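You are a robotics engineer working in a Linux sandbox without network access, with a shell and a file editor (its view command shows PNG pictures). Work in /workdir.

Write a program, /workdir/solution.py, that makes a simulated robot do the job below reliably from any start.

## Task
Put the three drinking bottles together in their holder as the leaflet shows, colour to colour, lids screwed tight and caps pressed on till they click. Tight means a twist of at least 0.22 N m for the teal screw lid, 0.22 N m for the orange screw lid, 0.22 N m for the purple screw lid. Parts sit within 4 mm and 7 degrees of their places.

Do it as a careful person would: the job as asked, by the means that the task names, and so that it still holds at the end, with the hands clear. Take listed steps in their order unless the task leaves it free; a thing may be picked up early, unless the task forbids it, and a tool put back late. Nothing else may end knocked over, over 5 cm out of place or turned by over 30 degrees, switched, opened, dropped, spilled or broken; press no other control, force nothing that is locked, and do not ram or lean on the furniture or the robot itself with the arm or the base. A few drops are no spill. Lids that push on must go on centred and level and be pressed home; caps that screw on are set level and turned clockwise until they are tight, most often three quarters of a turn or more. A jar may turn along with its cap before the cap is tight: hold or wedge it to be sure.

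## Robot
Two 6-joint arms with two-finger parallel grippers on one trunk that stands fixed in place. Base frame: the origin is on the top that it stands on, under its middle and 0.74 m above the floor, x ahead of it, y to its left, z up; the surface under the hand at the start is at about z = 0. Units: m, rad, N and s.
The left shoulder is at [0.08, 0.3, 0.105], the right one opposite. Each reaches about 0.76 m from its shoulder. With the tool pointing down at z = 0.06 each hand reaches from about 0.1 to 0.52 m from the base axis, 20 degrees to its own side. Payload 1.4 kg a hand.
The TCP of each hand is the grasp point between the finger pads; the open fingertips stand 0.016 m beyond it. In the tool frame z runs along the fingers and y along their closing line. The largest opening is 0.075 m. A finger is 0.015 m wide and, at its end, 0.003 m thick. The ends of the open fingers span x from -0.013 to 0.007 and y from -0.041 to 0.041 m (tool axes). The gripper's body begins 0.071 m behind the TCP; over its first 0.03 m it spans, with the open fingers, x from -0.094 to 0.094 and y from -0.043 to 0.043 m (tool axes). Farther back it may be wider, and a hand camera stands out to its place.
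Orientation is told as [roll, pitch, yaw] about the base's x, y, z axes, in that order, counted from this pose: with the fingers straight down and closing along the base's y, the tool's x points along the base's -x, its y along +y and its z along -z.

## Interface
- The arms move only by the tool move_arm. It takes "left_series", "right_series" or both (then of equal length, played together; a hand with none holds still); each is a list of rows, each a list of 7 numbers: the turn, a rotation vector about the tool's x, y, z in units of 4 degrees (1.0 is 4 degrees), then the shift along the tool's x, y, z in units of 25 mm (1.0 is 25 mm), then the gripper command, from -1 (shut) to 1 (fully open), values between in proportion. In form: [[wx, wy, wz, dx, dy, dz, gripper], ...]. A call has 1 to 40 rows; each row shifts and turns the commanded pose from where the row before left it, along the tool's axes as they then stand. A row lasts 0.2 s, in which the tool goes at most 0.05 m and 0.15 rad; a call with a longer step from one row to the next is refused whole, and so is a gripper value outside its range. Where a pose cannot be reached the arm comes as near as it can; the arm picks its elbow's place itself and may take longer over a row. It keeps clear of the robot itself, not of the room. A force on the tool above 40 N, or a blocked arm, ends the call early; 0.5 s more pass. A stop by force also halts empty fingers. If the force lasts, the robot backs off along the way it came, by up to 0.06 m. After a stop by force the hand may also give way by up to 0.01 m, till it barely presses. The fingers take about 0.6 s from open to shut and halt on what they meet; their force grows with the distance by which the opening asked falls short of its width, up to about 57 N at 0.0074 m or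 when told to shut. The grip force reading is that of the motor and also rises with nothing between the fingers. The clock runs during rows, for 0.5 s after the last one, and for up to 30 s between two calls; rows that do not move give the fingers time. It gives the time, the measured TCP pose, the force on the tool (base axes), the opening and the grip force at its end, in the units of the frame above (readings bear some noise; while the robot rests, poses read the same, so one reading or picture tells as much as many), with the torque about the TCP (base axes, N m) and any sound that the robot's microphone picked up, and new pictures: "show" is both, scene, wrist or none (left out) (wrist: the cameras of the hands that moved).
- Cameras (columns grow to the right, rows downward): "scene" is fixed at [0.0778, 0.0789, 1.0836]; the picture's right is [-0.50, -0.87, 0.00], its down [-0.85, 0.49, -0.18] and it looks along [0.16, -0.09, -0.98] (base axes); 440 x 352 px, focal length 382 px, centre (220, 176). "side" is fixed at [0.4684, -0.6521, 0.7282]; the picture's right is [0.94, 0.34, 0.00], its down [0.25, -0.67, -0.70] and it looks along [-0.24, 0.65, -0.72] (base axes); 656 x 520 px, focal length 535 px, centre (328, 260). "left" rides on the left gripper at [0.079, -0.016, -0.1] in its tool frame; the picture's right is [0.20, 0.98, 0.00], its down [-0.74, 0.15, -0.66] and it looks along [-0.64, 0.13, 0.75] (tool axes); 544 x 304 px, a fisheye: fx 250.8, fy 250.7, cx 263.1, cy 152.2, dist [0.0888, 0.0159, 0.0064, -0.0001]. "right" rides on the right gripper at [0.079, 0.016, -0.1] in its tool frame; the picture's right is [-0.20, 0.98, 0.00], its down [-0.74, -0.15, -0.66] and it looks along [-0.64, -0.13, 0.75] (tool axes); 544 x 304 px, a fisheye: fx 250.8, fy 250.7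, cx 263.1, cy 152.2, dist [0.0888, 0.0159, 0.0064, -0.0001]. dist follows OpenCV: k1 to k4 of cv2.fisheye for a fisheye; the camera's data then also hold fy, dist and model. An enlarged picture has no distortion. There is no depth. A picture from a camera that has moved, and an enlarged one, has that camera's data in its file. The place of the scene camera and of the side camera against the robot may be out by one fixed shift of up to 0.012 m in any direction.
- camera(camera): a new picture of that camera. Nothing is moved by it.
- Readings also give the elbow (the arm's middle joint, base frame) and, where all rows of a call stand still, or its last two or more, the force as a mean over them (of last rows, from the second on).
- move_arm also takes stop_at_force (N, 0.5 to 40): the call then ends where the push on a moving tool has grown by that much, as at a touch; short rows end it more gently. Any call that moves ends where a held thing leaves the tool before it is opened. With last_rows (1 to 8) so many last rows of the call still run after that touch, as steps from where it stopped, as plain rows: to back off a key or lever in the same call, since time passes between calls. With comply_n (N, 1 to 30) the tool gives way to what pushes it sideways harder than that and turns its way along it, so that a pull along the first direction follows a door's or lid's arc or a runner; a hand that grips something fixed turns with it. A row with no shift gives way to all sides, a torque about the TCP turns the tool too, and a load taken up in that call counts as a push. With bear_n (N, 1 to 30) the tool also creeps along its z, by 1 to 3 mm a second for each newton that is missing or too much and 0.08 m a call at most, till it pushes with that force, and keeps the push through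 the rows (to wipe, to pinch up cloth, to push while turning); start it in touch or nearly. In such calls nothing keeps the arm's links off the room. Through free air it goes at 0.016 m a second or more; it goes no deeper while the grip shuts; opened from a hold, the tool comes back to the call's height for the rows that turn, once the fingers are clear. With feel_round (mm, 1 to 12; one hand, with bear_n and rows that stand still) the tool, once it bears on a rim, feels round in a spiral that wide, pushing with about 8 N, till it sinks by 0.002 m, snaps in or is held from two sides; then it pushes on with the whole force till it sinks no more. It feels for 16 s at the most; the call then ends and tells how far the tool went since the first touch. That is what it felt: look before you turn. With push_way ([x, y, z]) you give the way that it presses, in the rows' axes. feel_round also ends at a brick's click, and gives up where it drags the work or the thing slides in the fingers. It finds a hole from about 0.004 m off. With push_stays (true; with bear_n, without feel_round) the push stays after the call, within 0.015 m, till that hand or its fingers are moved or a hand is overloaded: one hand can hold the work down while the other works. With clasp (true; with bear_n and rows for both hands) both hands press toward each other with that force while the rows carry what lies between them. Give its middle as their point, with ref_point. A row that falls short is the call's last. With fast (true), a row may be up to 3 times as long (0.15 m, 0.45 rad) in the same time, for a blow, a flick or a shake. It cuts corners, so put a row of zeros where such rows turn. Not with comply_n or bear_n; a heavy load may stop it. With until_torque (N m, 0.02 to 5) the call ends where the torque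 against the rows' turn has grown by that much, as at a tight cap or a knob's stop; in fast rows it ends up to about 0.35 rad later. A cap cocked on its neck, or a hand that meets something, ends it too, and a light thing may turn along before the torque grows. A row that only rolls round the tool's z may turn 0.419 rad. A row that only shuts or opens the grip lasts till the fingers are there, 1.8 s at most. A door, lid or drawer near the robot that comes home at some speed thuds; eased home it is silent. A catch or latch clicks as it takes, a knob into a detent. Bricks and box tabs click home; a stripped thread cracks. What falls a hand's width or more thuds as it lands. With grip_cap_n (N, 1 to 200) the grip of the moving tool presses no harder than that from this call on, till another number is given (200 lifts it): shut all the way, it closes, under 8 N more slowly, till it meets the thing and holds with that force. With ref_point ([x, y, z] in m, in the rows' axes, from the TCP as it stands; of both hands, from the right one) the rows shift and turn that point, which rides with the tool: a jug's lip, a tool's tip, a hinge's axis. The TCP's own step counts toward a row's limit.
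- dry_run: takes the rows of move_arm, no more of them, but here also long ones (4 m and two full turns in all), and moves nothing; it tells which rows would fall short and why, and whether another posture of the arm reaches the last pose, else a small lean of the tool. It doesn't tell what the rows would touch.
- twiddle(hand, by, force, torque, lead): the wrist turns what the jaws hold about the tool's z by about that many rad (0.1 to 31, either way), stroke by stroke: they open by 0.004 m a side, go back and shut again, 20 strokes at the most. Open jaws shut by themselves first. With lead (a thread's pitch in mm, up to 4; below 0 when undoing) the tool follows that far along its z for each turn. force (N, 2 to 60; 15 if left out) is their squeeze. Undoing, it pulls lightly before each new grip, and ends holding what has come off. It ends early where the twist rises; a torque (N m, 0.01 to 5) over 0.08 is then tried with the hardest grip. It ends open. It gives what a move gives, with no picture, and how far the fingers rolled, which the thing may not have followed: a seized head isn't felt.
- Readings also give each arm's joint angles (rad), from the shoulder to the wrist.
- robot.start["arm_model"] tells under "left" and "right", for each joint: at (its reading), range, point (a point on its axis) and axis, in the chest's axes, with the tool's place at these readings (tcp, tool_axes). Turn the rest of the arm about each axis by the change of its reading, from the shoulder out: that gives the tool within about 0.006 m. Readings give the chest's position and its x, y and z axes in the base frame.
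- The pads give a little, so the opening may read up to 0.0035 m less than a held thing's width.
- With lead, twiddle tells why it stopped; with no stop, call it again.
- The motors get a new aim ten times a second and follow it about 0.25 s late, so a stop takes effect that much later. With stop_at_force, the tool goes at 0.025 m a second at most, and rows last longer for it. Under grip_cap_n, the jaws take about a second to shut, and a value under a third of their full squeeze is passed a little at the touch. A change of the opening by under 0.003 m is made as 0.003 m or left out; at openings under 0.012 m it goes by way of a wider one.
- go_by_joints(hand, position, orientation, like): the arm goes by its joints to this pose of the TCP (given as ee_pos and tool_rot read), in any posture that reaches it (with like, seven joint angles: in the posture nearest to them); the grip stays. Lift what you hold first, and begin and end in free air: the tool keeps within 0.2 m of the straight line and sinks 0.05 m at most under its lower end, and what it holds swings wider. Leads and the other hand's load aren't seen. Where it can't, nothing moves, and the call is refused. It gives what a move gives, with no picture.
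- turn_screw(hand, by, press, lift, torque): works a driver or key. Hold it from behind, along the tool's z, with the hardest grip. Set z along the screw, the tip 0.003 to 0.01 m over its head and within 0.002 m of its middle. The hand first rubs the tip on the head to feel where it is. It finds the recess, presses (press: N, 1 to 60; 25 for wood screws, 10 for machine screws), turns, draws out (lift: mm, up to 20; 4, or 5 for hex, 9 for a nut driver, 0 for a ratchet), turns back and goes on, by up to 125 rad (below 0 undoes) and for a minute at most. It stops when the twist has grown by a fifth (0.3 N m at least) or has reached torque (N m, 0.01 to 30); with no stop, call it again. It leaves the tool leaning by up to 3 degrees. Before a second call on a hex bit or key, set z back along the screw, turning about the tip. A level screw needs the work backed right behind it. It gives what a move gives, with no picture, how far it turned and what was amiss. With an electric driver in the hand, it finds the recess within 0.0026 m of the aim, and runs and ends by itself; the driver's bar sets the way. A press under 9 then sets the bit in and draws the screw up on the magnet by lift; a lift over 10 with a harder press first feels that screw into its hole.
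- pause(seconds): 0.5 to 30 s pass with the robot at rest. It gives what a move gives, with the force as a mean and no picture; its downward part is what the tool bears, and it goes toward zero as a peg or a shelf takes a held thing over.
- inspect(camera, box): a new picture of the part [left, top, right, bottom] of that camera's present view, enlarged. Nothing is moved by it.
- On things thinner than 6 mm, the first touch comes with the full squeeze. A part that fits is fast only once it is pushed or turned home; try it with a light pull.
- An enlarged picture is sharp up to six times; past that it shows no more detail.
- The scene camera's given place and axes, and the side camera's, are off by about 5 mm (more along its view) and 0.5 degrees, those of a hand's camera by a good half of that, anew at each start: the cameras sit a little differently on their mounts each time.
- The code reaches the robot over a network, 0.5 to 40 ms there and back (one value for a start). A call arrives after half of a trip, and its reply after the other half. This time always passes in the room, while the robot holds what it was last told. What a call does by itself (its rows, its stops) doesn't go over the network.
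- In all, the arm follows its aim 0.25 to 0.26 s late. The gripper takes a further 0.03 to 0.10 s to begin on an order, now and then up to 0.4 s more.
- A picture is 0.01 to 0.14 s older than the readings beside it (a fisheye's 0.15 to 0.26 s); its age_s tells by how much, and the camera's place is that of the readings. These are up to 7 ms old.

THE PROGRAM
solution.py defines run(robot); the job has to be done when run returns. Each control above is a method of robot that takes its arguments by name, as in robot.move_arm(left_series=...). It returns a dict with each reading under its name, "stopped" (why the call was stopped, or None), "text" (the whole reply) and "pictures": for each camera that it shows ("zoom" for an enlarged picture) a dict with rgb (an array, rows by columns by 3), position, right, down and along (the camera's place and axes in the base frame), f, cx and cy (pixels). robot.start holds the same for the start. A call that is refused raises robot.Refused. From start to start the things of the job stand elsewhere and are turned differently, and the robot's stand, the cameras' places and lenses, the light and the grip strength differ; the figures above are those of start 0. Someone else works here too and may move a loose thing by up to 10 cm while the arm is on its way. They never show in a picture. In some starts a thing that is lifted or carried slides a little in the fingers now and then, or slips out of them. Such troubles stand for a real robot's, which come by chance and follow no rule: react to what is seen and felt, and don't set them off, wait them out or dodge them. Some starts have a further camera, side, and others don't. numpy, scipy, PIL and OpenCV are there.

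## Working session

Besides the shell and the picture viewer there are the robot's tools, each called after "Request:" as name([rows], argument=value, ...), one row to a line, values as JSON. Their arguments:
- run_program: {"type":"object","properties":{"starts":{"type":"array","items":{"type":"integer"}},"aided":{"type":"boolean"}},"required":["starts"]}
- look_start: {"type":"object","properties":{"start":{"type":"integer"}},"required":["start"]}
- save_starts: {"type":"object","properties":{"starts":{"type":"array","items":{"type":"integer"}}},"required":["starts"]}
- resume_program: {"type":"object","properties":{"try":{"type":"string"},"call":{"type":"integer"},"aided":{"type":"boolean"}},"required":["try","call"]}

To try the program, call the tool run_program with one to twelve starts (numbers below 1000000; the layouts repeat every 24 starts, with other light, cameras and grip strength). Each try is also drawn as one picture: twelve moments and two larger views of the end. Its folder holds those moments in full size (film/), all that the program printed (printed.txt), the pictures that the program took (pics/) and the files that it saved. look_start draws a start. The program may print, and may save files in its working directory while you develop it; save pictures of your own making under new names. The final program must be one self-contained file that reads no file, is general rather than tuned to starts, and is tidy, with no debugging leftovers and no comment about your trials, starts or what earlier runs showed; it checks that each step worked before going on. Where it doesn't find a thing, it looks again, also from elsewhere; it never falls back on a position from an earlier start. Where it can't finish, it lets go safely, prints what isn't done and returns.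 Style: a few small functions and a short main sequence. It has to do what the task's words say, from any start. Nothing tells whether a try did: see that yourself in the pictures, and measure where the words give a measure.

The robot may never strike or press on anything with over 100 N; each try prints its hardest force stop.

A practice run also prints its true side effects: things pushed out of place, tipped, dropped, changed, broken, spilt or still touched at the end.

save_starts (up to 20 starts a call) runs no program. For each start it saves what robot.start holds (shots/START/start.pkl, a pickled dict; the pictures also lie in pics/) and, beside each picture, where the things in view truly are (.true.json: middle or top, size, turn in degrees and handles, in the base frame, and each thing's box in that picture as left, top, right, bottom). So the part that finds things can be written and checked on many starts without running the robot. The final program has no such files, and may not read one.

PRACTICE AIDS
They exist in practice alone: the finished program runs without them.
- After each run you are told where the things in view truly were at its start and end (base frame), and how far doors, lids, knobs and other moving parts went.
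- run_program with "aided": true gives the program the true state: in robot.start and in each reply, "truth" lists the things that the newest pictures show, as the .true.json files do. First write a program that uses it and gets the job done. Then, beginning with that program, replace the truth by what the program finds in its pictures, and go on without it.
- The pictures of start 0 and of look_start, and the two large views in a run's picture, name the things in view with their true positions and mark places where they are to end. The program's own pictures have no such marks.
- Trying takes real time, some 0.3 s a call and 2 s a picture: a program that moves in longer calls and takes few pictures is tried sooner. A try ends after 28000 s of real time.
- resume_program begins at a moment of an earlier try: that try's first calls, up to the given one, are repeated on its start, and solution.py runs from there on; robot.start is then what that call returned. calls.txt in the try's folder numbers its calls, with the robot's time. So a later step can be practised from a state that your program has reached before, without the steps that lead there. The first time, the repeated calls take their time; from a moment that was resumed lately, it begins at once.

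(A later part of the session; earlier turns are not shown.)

View /workdir/view/m.png

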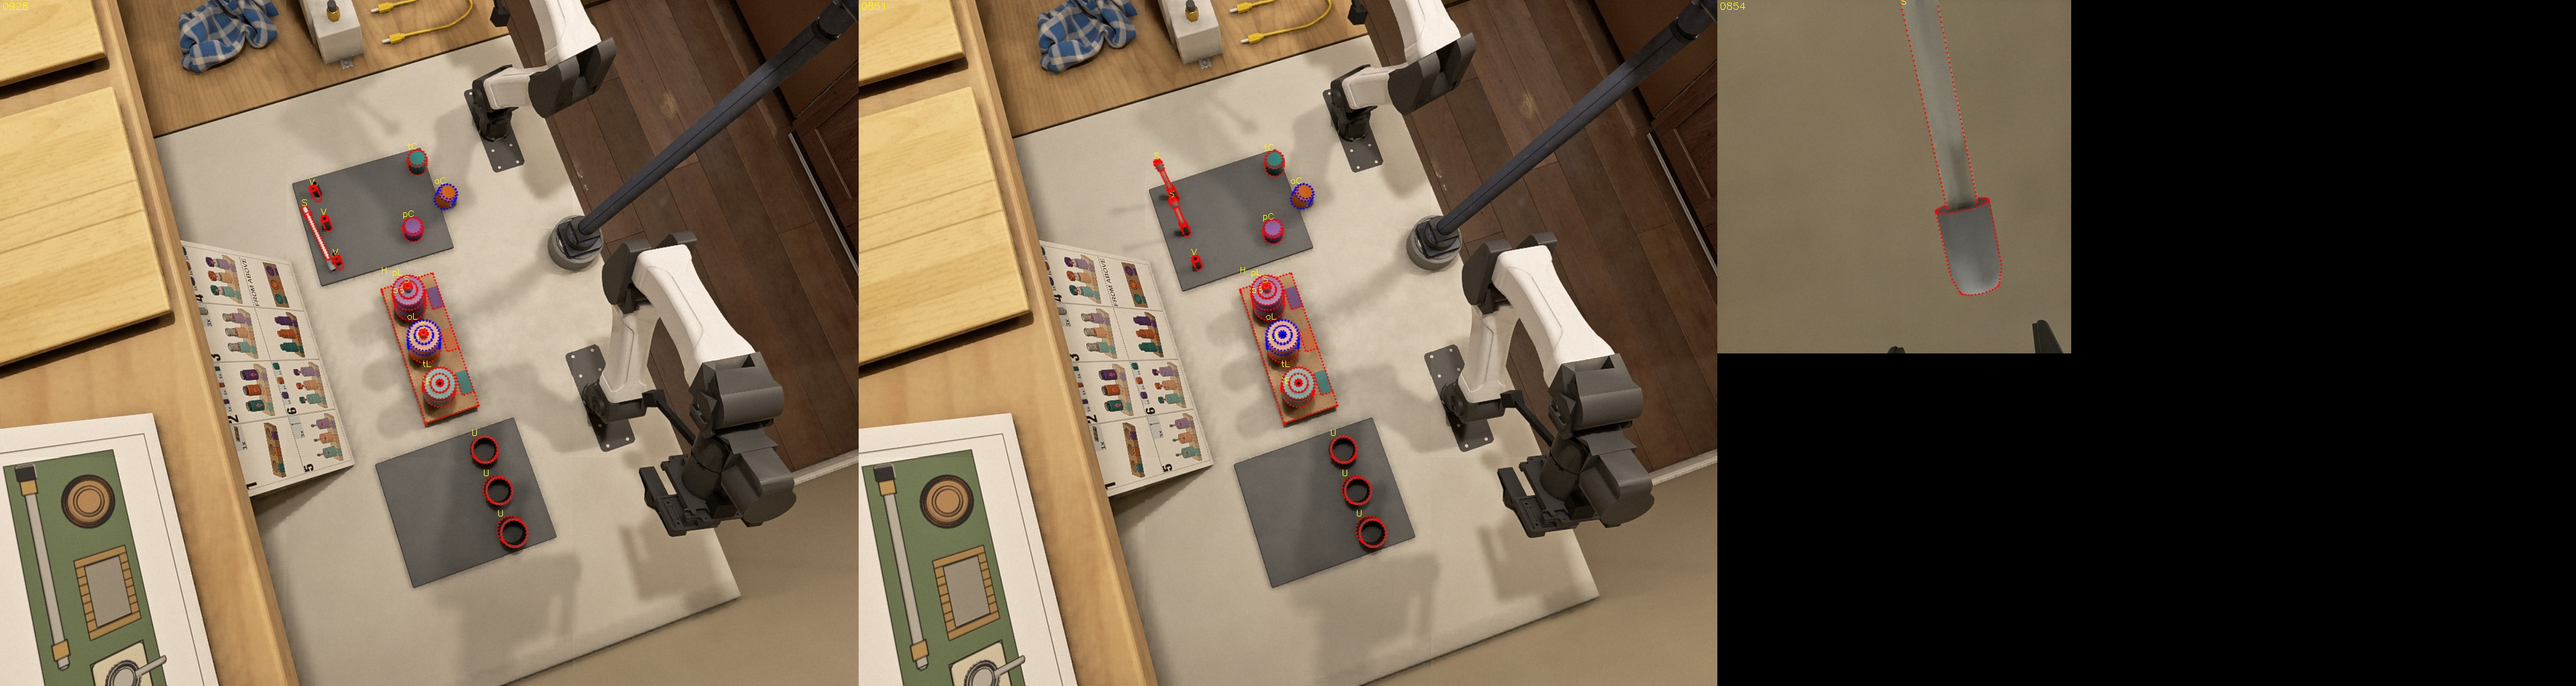

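```bash
cd /workdir; wc -l src/*.py; cat src/p1*.py src/p2*.py src/p3*.py
```

```text
  171 src/p1_geometry.py
  203 src/p2_shapes.py
  212 src/p3_arm.py
  365 src/p4_vision.py
   81 src/p5_plan.py
  176 src/p6_world.py
  145 src/p7_grasp.py
  262 src/p8_skills.py
  105 src/p9_main.py
 1720 total
"""Put three drinking bottles together in their holder.

Outline models of the parts are fitted to the pictures. One Kalman filter keeps the places of the parts
together with the errors of the arms and cameras, so every look also calibrates the robot. Grasps and paths
are searched against that model, and every step is looked at before the next one begins.
Units are m, rad and N; poses are 4 x 4 matrices, and a part's z axis runs from its foot to its top.
"""
import collections
import contextlib
import functools
import itertools

import cv2
import numpy as np
from numpy.linalg import inv, norm, solve
from scipy.sparse.csgraph import dijkstra
from scipy.spatial.distance import cdist
from scipy.spatial.transform import Rotation

X, Y, Z = np.eye(3)
MM, DEG = 1e-3, np.pi / 180


class Trouble(Exception):
    """A step did not work out; the caller looks again and tries anew."""


# ---------------------------------------------------------------------------------------------- geometry

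def unit(v):
    return v / (norm(v, axis=-1, keepdims=True) + 1e-12)


def pose(shift=(0, 0, 0), turn=(0, 0, 0)):
    """Poses from shifts and rotation vectors."""
    shift, turn = np.broadcast_arrays(np.array(shift, float), np.array(turn, float))
    T = np.zeros(shift.shape[:-1] + (4, 4))
    T[..., :3, :3] = Rotation.from_rotvec(turn.reshape(-1, 3).copy()).as_matrix().reshape(shift.shape + (3,))
    T[..., :3, 3], T[..., 3, 3] = shift, 1
    return T


def spin(axis, angle):
    return pose(turn=np.multiply.outer(angle, axis))


def slide(axis, length):
    return pose(np.multiply.outer(length, axis))


def step_between(a, b):
    """Shift and rotation vector, in a's axes, that lead from pose a to pose b."""
    T = inv(a) @ b
    return np.r_[T[:3, 3], Rotation.from_matrix(T[:3, :3]).as_rotvec()]


def stepped(T, step):
    return T @ pose(step[..., :3], step[..., 3:])


def carry(T, points):
    return points @ T[..., :3, :3].swapaxes(-1, -2) + T[..., None, :3, 3]


def adjoint(T):
    R = T[:3, :3]
    return np.block([[R, np.cross(T[:3, 3], R, axis=0)], [np.zeros((3, 3)), R]])


def spun_like(T, like):
    """Pose T, spun about its own z axis so that it is turned as nearly as can be like another."""
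    R = T[:3, :3].T @ like[:3, :3]
    return T @ spin(Z, np.arctan2(R[1, 0] - R[0, 1], R[0, 0] + R[1, 1]))


def angle_between(a, b):
    return np.arccos(np.clip((unit(a) * unit(b)).sum(-1), -1, 1))


def grid(*axes):
    return np.stack(np.meshgrid(*axes, indexing="ij"), -1).reshape(-1, len(axes))


def spread(shift, turn):
    """Standard deviations of a pose, given in mm and degrees."""
    return np.r_[np.ones(3) * shift * MM, np.ones(3) * turn * DEG]


def around(count):
    return (np.arange(count) + 0.5) * 2 * np.pi / count


def radial(angle):
    return np.stack([np.cos(angle), np.sin(angle), np.zeros_like(angle)], -1)


# ---------------------------------------------------------------------------------------------- belief

class Belief:
    """Joint covariance of the small errors of all frames, six numbers each."""

    def __init__(self):
        self.frames, self.P = [], np.zeros((0, 0))

    def add(self, frame):
        self.frames.append(frame)
        self.P = np.pad(self.P, (0, 6))
        return slice(len(self.P) - 6, len(self.P))

    def update(self, H, information, pull):
        """Kalman step in information form for a measurement of H times the errors."""
        gain = self.P @ H.T @ inv(np.eye(len(H)) + information @ H @ self.P @ H.T)
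        self.P -= gain @ information @ H @ self.P
        self.P = (self.P + self.P.T) / 2
        for frame, step in zip(self.frames, (gain @ pull).reshape(-1, 6)):
            frame.correct(step)

    def measure(self, H, value, sigma):
        self.update(H, np.diag(sigma ** -2.0), value / sigma ** 2)


class Frame:
    """An uncertain pose that rides on a parent frame, or on the table if it has none."""

    def __init__(self, belief, local, sigma, parent=None):
        self.belief, self.local, self.parent = belief, local, parent
        self.slot = belief.add(self)
        self.loosen(sigma)

    def pose(self):
        return self.parent.pose() @ self.local if self.parent else self.local

    def rides_on(self, frame):
        return self.parent is frame or self.parent is not None and self.parent.rides_on(frame)

    def correct(self, step):
        self.local = stepped(self.local, step)

    def own_jacobian(self):
        return adjoint(self.pose())

    def jacobian(self):
        """How the frame moves, as a twist in base axes, with each error in the belief."""
        J = self.parent.jacobian() if self.parent else np.zeros((6, len(self.belief.P)))
        J[:, self.slot] += self.own_jacobian()
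        return J

    def jacobian_against(self, other):
        return adjoint(inv(self.pose())) @ (self.jacobian() - (other.jacobian() if other else 0))

    def loosen(self, sigma, keep=1.0):
        P = self.belief.P
        P[self.slot] *= keep
        P[:, self.slot] *= keep
        P[self.slot, self.slot] += np.diag(sigma ** 2)

    def loosen_in(self, axes, sigma):
        """Add doubt that is given in the axes of another pose."""
        A = adjoint(inv(self.pose()) @ axes)
        self.belief.P[self.slot, self.slot] += A * sigma ** 2 @ A.T

    def attach(self, parent):
        """Ride on another frame from now on, without moving."""
        F = np.eye(len(self.belief.P))
        F[self.slot] = self.jacobian_against(parent)
        self.belief.P = F @ self.belief.P @ F.T
        self.local, self.parent = inv(parent.pose()) @ self.pose() if parent else self.pose(), parent

    def reset(self, local, sigma, parent=None):
        self.local, self.parent = local, parent
        self.loosen(sigma, keep=0)

# ---------------------------------------------------------------------------------------------- shapes

class Shape:
    """A solid in its own axes. Its marks are surface points by paint, where None is the part's own paint."""

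    def hides(self, points, eye):
        """Which of the points this solid hides from the eye."""
        way = unit(eye - points)
        along = ((self.middle - points) * way).sum(1)
        half = np.sqrt(np.maximum(self.reach ** 2 + along ** 2 - ((self.middle - points) ** 2).sum(1), 0))
        first, last = np.maximum(along - half, 0.5 * MM), np.minimum(along + half, norm(eye - points, axis=1))
        hidden = (half > 0) & (last > first)
        depth = first[hidden, None] + (last - first)[hidden, None] * np.linspace(0, 1, 48) ** 1.5
        samples = points[hidden, None] + way[hidden, None] * depth[..., None]
        hidden[hidden] = (self.distance(samples) < -0.3 * MM).any(1)
        return hidden


class Turned(Shape):
    """A round part. Its profile lists radius and height in mm, and whether a crease shows there."""
    CELL = 0.25 * MM

    def __init__(self, profile, rings, **other_rings):
        profile = np.array(profile, float)
        self.corners, self.creased = profile[:, :2] * MM, profile[:, 2] > 0
        self.marks = {paint: np.vstack([r * radial(around(12)) + h * Z for r, h in group]) * MM
                      for paint, group in {None: rings, **other_rings}.items()}
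        self.sides = np.roll(self.corners, -1, 0) - self.corners
        self.normals = unit(self.sides[:, ::-1] * [1, -1])
        self.radius, self.height = self.corners.max(0)
        self.middle, self.reach = Z * self.height / 2, np.hypot(self.radius, self.height / 2)
        solid = np.zeros((int(self.height / self.CELL) + 200, int(self.radius / self.CELL) + 100), np.uint8)
        cv2.fillPoly(solid, [np.round((self.corners / self.CELL + [-0.5, 99.5]) * 8).astype(np.int32)], 1, shift=3)
        outside, inside = (cv2.distanceTransform(m, cv2.DIST_L2, 5) for m in (1 - solid, solid))
        self.field = (outside - inside + solid) * self.CELL

    def distance(self, points):
        row, column = points[..., 2] / self.CELL + 100, np.hypot(points[..., 0], points[..., 1]) / self.CELL
        i, j = np.clip(row, 0, len(self.field) - 1), np.minimum(column, self.field.shape[1] - 1)
        return self.field[i.astype(int), j.astype(int)] + np.hypot(row - i, column - j) * self.CELL

    def bulk(self, points):
        """Roughly the distance from the part, were it solid."""
        return np.maximum(norm(points[:, :2], axis=1) - self.radius, np.abs(points[:, 2] - self.height / 2) - self.height / 2)

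    def edges(self, eye, spacing):
        """Points, directions and group numbers of the outlines and creases that the eye sees."""
        out, facing, rows = np.hypot(*eye[:2]), np.arctan2(eye[1], eye[0]), []
        for k, ((r, h), side, normal) in enumerate(zip(self.corners, self.sides, self.normals)):
            if r > 0:
                angle = around(max(10, int(2 * np.pi * r / spacing)))
                sight = np.c_[out * np.cos(angle) - r, np.full(len(angle), eye[2] - h)]
                below, above = sight @ self.normals[k - 1] > 0, sight @ normal > 0
                rows += [(r, h, a, 0, 1, 0, k) for a in angle[(below != above) | (below & self.creased[k])]]
            count = int(norm(side) / spacing + 0.3)
            grazing = (normal[0] * r - normal[1] * (eye[2] - h)) / (normal[0] * out + 1e-9)
            if normal[0] > 0.3 and abs(grazing) < 0.98:
                rows += [(*(r, h) + side * (i + 0.5) / count, way * np.arccos(grazing), way * side[0], 0,
                          way * side[1], k + 50) for i in range(count) for way in (1, -1)]
        r, h, angle, outward, along, upward, group = np.array(rows).T[..., None]
        spoke = radial(angle[:, 0] + facing)
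        points = spoke * r + Z * h
        seen = ~self.hides(points, eye)
        return points[seen], unit(spoke * outward + np.cross(Z, spoke) * along + Z * upward)[seen], group[seen, 0]

    def hull(self):
        """Balls that stand for the part while it is carried."""
        heights = np.linspace(3 * MM, self.height - 3 * MM, int(self.height / 0.015) + 2)
        ring = radial(around(int(self.radius / 0.0025) + 1)) * (self.radius - 3 * MM)
        points = (ring + heights[:, None, None] * Z).reshape(-1, 3)
        return np.c_[points, np.full(len(points), 3 * MM)]


class Block(Shape):
    """A box that stands on its origin, with more lines (lists of points) drawn on it."""

    def __init__(self, size, lines, marks, **other_marks):
        self.half, self.marks = np.array(size) / 2, {None: marks, **other_marks}
        self.middle, self.reach, self.radius = Z * self.half[2], norm(self.half), self.half[0]
        top = rectangle(0, 0, *self.half[:2], size[2])
        self.lines = [top, *lines] + [np.array([corner, corner * [1, 1, 0]]) for corner in top[:4]]

    def distance(self, points):
        beyond = np.abs(points - self.middle) - self.half
        return norm(np.maximum(beyond, 0), axis=-1) + np.minimum(beyond.max(-1), 0)

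    bulk = distance

    def hull(self):
        return np.c_[self.middle + self.half * grid(*[(-1, 1)] * 3), np.zeros(8)]

    def edges(self, eye, spacing):
        rows = []
        for k, line in enumerate(self.lines):
            run = np.r_[0, np.cumsum(norm(np.diff(line, axis=0), axis=1))]
            at = np.arange(spacing / 2, run[-1], spacing)
            here, ahead = (np.stack([np.interp(at + d, run, c) for c in line.T], 1) for d in (0, 1e-5))
            rows.append(np.c_[here, unit(ahead - here), np.full(len(at), k)])
        rows = np.vstack(rows)
        rows = rows[~self.hides(rows[:, :3], eye)]
        return rows[:, :3], rows[:, 3:6], rows[:, 6]


def rectangle(x, y, half_x, half_y, z):
    return [x, y, z] + np.array([(1, 1, 0), (-1, 1, 0), (-1, -1, 0), (1, -1, 0), (1, 1, 0)]) * [half_x, half_y, 0]


def circle(x, y, radius, z):
    return [x, y, z] + radius * radial(np.linspace(0, 2 * np.pi, 73))


COLOURS = ("teal", "orange", "purple")
POCKETS = {colour: np.array([0.0085, y, 0]) for colour, y in zip(COLOURS, (0.087, 0, -0.087))}
SHAPES = {
    "bottle": Turned([(0, 0, 0), (26.7, 0, 1), (29, 2.5, 0), (29, 91, 0), (27.5, 95, 0), (25.3, 97.7, 0),
                      (23.7, 99.3, 1), (23.7, 112.5, 0), (23.1, 114, 1), (21.7, 114, 1), (21.7, 99, 0), (26, 94, 0),
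                      (26, 4, 0), (0, 4, 0)], [(29, 10), (29, 35), (29, 60), (29, 85), (27.5, 95), (15, 0), (15, 4)]),
    "basket": Turned([(0, 0, 0), (9, 0, 1), (20.3, 14, 1), (20.3, 62, 0), (23.8, 62, 1), (23.8, 64.5, 1),
                      (20.4, 64.5, 1), (20.4, 74, 1), (17.8, 74, 1), (17.8, 15, 0), (8, 3, 0), (0, 3, 0)],
                     [(15, 7), (20.3, 17), (20.3, 38), (20.3, 58), (22, 64.5), (19.1, 74)]),
    "lid": Turned([(24.5, 0, 1), (28.4, 0, 1), (28.5, 25.4, 0), (26.1, 29, 1), (16, 29, 1), (16, 35, 1), (15, 36, 1),
                   (6.3, 36, 1), (4.5, 34.2, 1), (4.5, 26, 1), (24.5, 26, 0)],
                  [(28.5, 8), (28.5, 20), (22, 29), (11, 36), (15, 26)]),
    "straw": Turned([(0, 0, 0), (3, 0, 0), (4, 3, 0), (4, 128, 0), (7, 128, 1), (7, 145.5, 0), (5.5, 150, 1),
                     (2.4, 150, 1), (2.4, 140, 0), (0, 140, 0)], [(4, 70), (4, 90), (4, 110)]),
    "sleeved straw": Turned([(0, 0, 0), (7, 0, 1), (7, 46, 1), (4, 46, 1), (4, 128, 0), (7, 128, 1), (7, 145.5, 0),
                             (5.5, 150, 1), (2.4, 150, 1), (2.4, 140, 0), (0, 140, 0)],
                            [(4, 70), (4, 90), (4, 110)], dark=[(7, 15), (7, 35)]),
    "sleeve": Turned([(0, 0, 0), (7, 0, 1), (7, 46, 1), (4.7, 46, 1), (4.7, 1, 0), (0, 1, 0)], [(7, 15), (7, 35)]),
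    "cap": Turned([(16.3, 0, 1), (19.5, 0, 1), (19.5, 32, 1), (16, 36, 1), (0, 36, 0), (0, 33, 0), (16.3, 33, 0)],
                  [(19.5, 8), (19.5, 24), (11, 36), (8, 33)]),
    "cup": Turned([(0, 0, 0), (24, 0, 1), (24, 42, 1), (21.5, 42, 1), (21.5, 1, 0), (0, 1, 0)], [(24, 20), (22.7, 42), (21.5, 30)]),
    "holder": Block((0.104, 0.27, 0.034), [circle(x, y, 0.03, 0.034) for x, y, _ in POCKETS.values()]
                    + [rectangle(-0.0405, y, 0.0115, 0.0215, 0.034)[[3, 0, 1]] for _, y, _ in POCKETS.values()],
                    grid((-0.04, 0, 0.042), (-0.125, -0.043, 0.043, 0.125), [0.034]),
                    **{colour: grid((-0.046, -0.035), (y - 0.013, y, y + 0.013), [0.034])
                       for colour, (_, y, _) in POCKETS.items()}),
    "leaflet": Block((0.305, 0.43, 0.004), [], None),
    "next bench": Block((0.7, 0.3, 0.1), [], None),
    "next job": Block((0.1, 0.3, 0.52), [], None),
}

# In the leaflet's order: what each part sits on and how high over that one's foot. Then how far over this
# place the part is still clear of everything, where the close fit begins, where the fingers leave it, and
# how far off centre it may come in.
Seat = collections.namedtuple("Seat", "on height clear fit leave play")
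SEATS = {"bottle": Seat("holder", 0.008, 0.026, 0.026, 0, 0.001),
         "basket": Seat("bottle", 0.052, 0.062, 0.058, 0.016, 0.002),
         "lid": Seat("bottle", 0.103, 0.023, 0.0135, 0.009, 0.0008),
         "straw": Seat("lid", -0.092, 0.128, 0.128, 0, 0.0008),
         "cap": Seat("lid", 0.029, 0.029, 0.007, 0.001, 0.001)}


class Thing(Frame):
    """Something on the table. It is no obstacle and hides nothing until it has been found."""

    def __init__(self, belief, kind, colour=None):
        super().__init__(belief, pose(), spread(0, 0))
        self.kind, self.colour, self.shape = kind, colour, SHAPES["sleeved straw" if kind == "straw" else kind]
        self.name = f"{colour} {kind}" if colour else kind
        self.paint = colour or {"holder": "wood", "cup": "dark", "sleeve": "dark"}.get(kind, "white")
        self.found, self.trust, self.looks, self.mishaps = False, 0, 0, 0

    def middle(self):
        return carry(self.pose(), self.shape.middle[None])[0]

    def hull(self):
        return carry(self.pose(), self.shape.hull()[:, :3])

    def jolt(self, size):
        """Allow that it has slid in the fingers, or that it or what it sits in has been nudged."""
        if isinstance(self.parent, Thing):
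            self.parent.jolt(min(size, 3))
            self.loosen(size ** 2 * spread(0.1, 0.2))
        elif self.parent:
            self.loosen_in(self.parent.pose(), size * spread([1, 0.1, 1], [0.2, 1.4, 0.2]))
        else:
            lean = 0.5 * (self.kind != "holder")
            self.loosen_in(pose(self.middle()), size * spread([1, 1, lean / 2], [lean, lean, 0.5]))

    def doubt(self):
        """Allow that it, or what it sits in, has been moved."""
        if isinstance(self.parent, Thing):
            return self.parent.doubt()
        self.trust, self.looks = min(self.trust, 0.1), 0
        self.jolt(8)


class Place:
    """Where a part of one kind belongs at the bottle of one colour, once the place before it is done."""

    def __init__(self, kind, colour, seat, before):
        self.colour, self.name, self.seat, self.before = colour, f"{kind} ({colour})", seat, before
        self.local = pose(POCKETS[colour] * (kind == "bottle") + SEATS[kind].height * Z)
        self.part, self.done = None, False

    def pose(self, above=0):
        return self.seat.pose() @ self.local @ slide(Z, above)

    def is_open(self):
        return not self.done and (self.before is None or self.before.done)


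# ---------------------------------------------------------------------------------------------- arms

UPPER_ARM, FOREARM, FOREARM_BEND, WRIST = 0.264, 0.2523, 0.2402, 0.074
TOOL = np.array([0.044, 0, 0.1663])
LINKS = [(np.zeros(3), Z), (0.02 * X, Y), (UPPER_ARM * Z, Y),
         (FOREARM * (np.cos(FOREARM_BEND) * Z - np.sin(FOREARM_BEND) * X), Y), (WRIST * Z, X), (np.zeros(3), Z)]
LOWEST = np.array([-2.4, -1.45, 0.45, -1.45, -1.3, -2.0])
HIGHEST = np.array([2.4, 1.95, 2.9, 1.5, 1.3, 2.0])
STIFFNESS = np.array([80, 80, 80, 10, 10, 10])
HOME = np.array([0, 0.45, 1.31, 1.4, 0, 0])
DOWN = spin(Y, np.pi)
WIDE, MOST_GIVE = 0.075, 0.125
PLAY = spread(0.7, 0.2)
# Balls (x, y, z, radius) for the scene camera's pole and the feet of the arms, and the room round the feet
# that the robot keeps its hands out of.
POLE = np.array([(0, 0, 0, 0.055), (0, 0, 0.05, 0.05)] + [(-z / 3, 0, z, 0.03) for z in np.arange(0.09, 0.7, 0.04)])
POSTS = np.vstack([POLE, [(0.06, y, z, 0.042) for y in (-0.3, 0.3) for z in (0.02, 0.06, 0.1)]])
ROUND_FEET = np.array([(0.06, foot + y, z, radius) for foot in (-0.3, 0.3) for y, z, radius in (
    (0, 0.092, 0.073), (0, 0.025, 0.052), (-0.075, 0, 0.071), (0.075, 0, 0.071))])


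def finger_balls():
    """Balls (x, y, z, radius in the tool's axes) that fill one finger, its pad at y = 0."""
    balls = []
    for z in (13.5, 9, 4, -2, -9, -17, -26, -36, -47, -59):
        radius = np.interp(z, (-62, 0, 16), (13.5, 3.8, 2))
        back = np.interp(z, (-58, -40, -20, 0, 15), (-94, -50, -28, -14, -6))
        across = np.linspace(6 - radius, back + radius, int((6 - back - 2 * radius) / (1.6 * radius)) + 2)
        balls += [(x, radius, z, radius) for x in across]
    return np.array(balls) * MM


def link_balls(side):
    """For each frame of the arm from the shoulder on, the balls that ride on it."""
    upper = [(0, 0, z, 42) for z in (70, 120, 170, 220, 264)]
    fore = [(-x, 0, z, 38) for x, z in ((55, 30), (60, 80), (60, 130), (60, 180), (60, 240))]
    wrist = [(0, 0, 35, 36), (-45, 0, 74, 38), (-75, 0, 74, 38)]
    hand = [(x, y, -81, 15) for x in (-84, -64, -44, -24, -4) for y in (-32, -11, 11, 32)]
    hand += [(-84, 0, -108, 24)] + [(-44, 0, z, 33) for z in (-112, -140, -168)]
    hand += [(88, -17 * side, -111, 21)] + [(x, -10 * side, -131 + x / 5, 11) for x in (0, 20, 40, 60)]
    return [(frame, np.array(balls) * MM) for frame, balls in ((1, upper), (2, fore), (3, wrist), (6, hand))]


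FINGER = finger_balls()


def frame_of(picture):
    T = pose(picture["position"])
    T[:3, :3] = Rotation.from_matrix(np.array([picture["right"], picture["down"], picture["along"]]).T).as_matrix()
    return T


class Arm(Frame):
    """One arm. Its six errors are those of the joint readings; the tool and the camera ride on it."""

    def __init__(self, belief, robot, name):
        self.robot, self.name, self.side = robot, name, 1 if name == "left" else -1
        self.foot = np.array([0.06, 0.3 * self.side, 0.105])
        self.links, self.load, self.tries, self.sounds, self.gape = link_balls(self.side), None, 0, "", WIDE
        self.q, self.offset, self.parked = HOME, np.zeros(6), np.array([1.3 * self.side, -0.65, 1.75, 1.4, 0, 0])
        super().__init__(belief, None, np.array([0.6, 0.6, 0.6, 2.6, 2.6, 2.6]) * DEG,
                         Frame(belief, pose(), spread(20, 0)))
        self.tool = Frame(belief, pose(), PLAY, self)
        belief.measure(self.jacobian_against(None)[:3], np.zeros(3), np.full(3, 1.5 * MM))
        self.read(robot.start)
        self.opening, self.aim = min(self.width, WIDE), self.reading
        self.mount = inv(self.reading) @ frame_of(robot.start["pictures"][name])
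        self.camera = Frame(belief, self.mount, spread(2.5, 0.3), self.tool)

    def frames(self, q):
        T, frames = pose(self.foot), []
        for k, (shift, axis) in enumerate(LINKS):
            T = T @ pose(shift, q[..., k, None] * axis)
            frames.append(T)
        return frames + [T @ pose(TOOL)]

    def inverse(self, T):
        """Joint angles of the ideal arm for tool poses; NaN where it is too short."""
        x, y, z = np.moveaxis(T[..., :3, 3] - T[..., :3, :3] @ TOOL - self.foot, -1, 0)
        swing = np.arctan2(y, x)
        M = spin(Z, -swing) @ T
        pitch = np.arctan2(M[..., 0, 2], M[..., 2, 2]) % (2 * np.pi)
        out, up = np.hypot(x, y) - 0.02 - WRIST * np.sin(pitch), z - WRIST * np.cos(pitch)
        cosine = (out ** 2 + up ** 2 - UPPER_ARM ** 2 - FOREARM ** 2) / (2 * UPPER_ARM * FOREARM)
        bend = np.arccos(np.where(np.abs(cosine) <= 1, cosine, np.nan))
        shoulder = np.arctan2(out, up) - np.arctan2(FOREARM * np.sin(bend), UPPER_ARM + FOREARM * cosine)
        return np.stack([swing, shoulder, bend + FOREARM_BEND, pitch - shoulder - bend - FOREARM_BEND,
                         -np.arcsin(np.clip(M[..., 1, 2], -1, 1)), np.arctan2(M[..., 1, 0], M[..., 1, 1])], -1)

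    def joints_for(self, T):
        """The joint readings at which the tool truly stands at these poses."""
        return self.inverse(inv(self.parent.local) @ T @ inv(self.tool.local)) - self.offset

    def tool_at(self, q):
        return self.parent.local @ self.frames(q + self.offset)[-1] @ self.tool.local

    def pose(self):
        return self.parent.local @ self.frames(self.q + self.offset)[-1]

    def correct(self, step):
        self.offset = self.offset + step

    def own_jacobian(self):
        frames = self.frames(self.q + self.offset)
        return np.stack([adjoint(self.parent.local @ T)[:, 3:] @ axis for T, (_, axis) in zip(frames, LINKS)], 1)

    def settle_at(self, q):
        """Take new joint angles; what was learnt of the play at the old ones fades."""
        keep = np.exp(-norm(q - self.q) / 0.7)
        self.tool.local = stepped(pose(), keep * step_between(pose(), self.tool.local))
        self.tool.loosen(PLAY * np.sqrt(1 - keep ** 2), keep)
        self.q = q

    def read(self, reply):
        self.reply, self.width = reply, reply[f"{self.name}_grip_width"]
        self.sounds += str(reply.get("heard", ""))
        turned = Rotation.from_euler("xyz", reply[f"{self.name}_tool_rot"]).as_rotvec()
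        self.reading = pose(reply[f"{self.name}_ee_pos"], turned) @ DOWN
        self.settle_at(self.inverse(self.reading))

    def balls(self, q, width, load=None):
        """Centres and radii of the balls that fill the arm; a load is a shape and its pose in the tool."""
        finger = FINGER + [0, width / 2, 0, 0]
        parts = self.links + [(6, finger), (6, finger * [1, -1, 1, 1])]
        if load:
            hull = load[0].hull()
            parts.append((6, np.c_[carry(load[1], hull[:, :3]), hull[:, 3]]))
        frames = self.frames(q + self.offset)
        frames[6] = frames[6] @ self.tool.local
        centres = [carry(self.parent.local @ frames[k], balls[:, :3]) for k, balls in parts]
        return np.concatenate(centres, -2), np.concatenate([balls[:, 3] for _, balls in parts])

    def carried(self):
        return self.load and (self.load.shape, self.load.local)

    def strained(self, q, push):
        """The aim at which the springy joints, held at q, push with this force and torque (base axes)."""
        frames = self.frames(q + self.offset)
        axes = np.stack([T[..., :3, :3] @ axis for T, (_, axis) in zip(frames, LINKS)], -2)
        arms = np.stack([frames[-1][..., :3, 3] - T[..., :3, 3] for T in frames[:-1]], -2)
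        return q + (np.cross(axes, arms) @ push[:3] + axes @ push[3:]) / STIFFNESS

    def follow(self, path, rest=1, push=None):
        """Move through these joint angles and then stand still for some rows.

        In touch with something, push is the force and torque to keep up on the way. In free air it is None,
        and the move makes up for the lag that the joints' friction and the load have left.
        """
        if push is not None:
            path = [self.strained(q, push) for q in path]
        poses, rows = [self.aim] + [self.frames(q)[-1] for q in path], []
        for a, b in zip(poses, poses[1:]):
            step = step_between(a, b)
            count = int(max(norm(step[:3]) / 0.048, norm(step[3:]) / 0.145)) + 1
            between = stepped(a, np.linspace(0, 1, count + 1)[:, None] * step)
            rows += [step_between(c, d) for c, d in zip(between, between[1:])]
        rows = [[*row[3:] / (4 * DEG), *row[:3] / 0.025, 2 * self.opening / WIDE - 1]
                for row in rows + [np.zeros(6)] * rest]
        for k in range(0, len(rows), 40):
            self.read(self.robot.move_arm(**{f"{self.name}_series": np.array(rows[k:k + 40]).tolist()}))
            if self.reply["stopped"]:
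                break
        self.aim = self.reading if push is None or self.reply["stopped"] else poses[-1]
        if push is None and norm(step_between(self.reading, poses[-1])[:3]) > 0.025:
            return self.reply["stopped"] or "it fell short"
        return self.reply["stopped"]

    def sweep(self, a, b, spacing):
        """Joint angles from a to b, at which the tool is about that far apart."""
        frames = self.frames(np.linspace(a, b, 5))[-1]
        steps = np.array([step_between(c, d) for c, d in zip(frames, frames[1:])])
        length = np.maximum(norm(steps[:, :3], axis=1), norm(steps[:, 3:], axis=1) / 3).max() * 4
        return np.linspace(a, b, int(length / spacing) + 2)[1:]

    def glide(self, goal, spacing=0.02, push=None):
        """Move the tool along a straight line to a true pose."""
        start = self.tool.pose()
        step = step_between(start, goal)
        count = int(max(norm(step[:3]), norm(step[3:]) / 3) / spacing) + 1
        path = self.joints_for(stepped(start, np.linspace(0, 1, count + 1)[1:, None] * step))
        if not np.all(slack(path) > -0.05):
            raise Trouble(f"the {self.name} arm cannot follow a straight line")
        return self.follow(path, push=push)

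    def settle_on(self, goal):
        """Correct what is left of a move, till the tool is close to a true pose."""
        for _ in range(3):
            if 1.8 * MM < norm(step_between(self.tool.pose(), goal)[:3]) < 12 * MM:
                self.glide(goal)
        if norm(step_between(self.tool.pose(), goal)[:3]) > 6 * MM:
            raise Trouble(f"the {self.name} hand does not get to its aim")

    def set_fingers(self, opening):
        self.opening, self.gape = opening, opening or self.gape
        self.follow([], push=downward(0))

    def give(self, q, force):
        """How far the aim must lie from the tool for a downward push, as a share of what the arm allows."""
        aim = self.strained(q, downward(force))
        give = norm(self.tool_at(aim)[..., :3, 3] - self.tool_at(q)[..., :3, 3], axis=-1) / MOST_GIVE
        return np.where(slack(aim) > -0.05, give, np.inf)


def downward(force):
    return np.r_[-force * Z, 0, 0, 0]


def slack(q):
    """How far joint angles are from their limits; negative beyond them or out of reach."""
    return np.nan_to_num(np.minimum(q - LOWEST, HIGHEST - q).min(-1), nan=-1)
```

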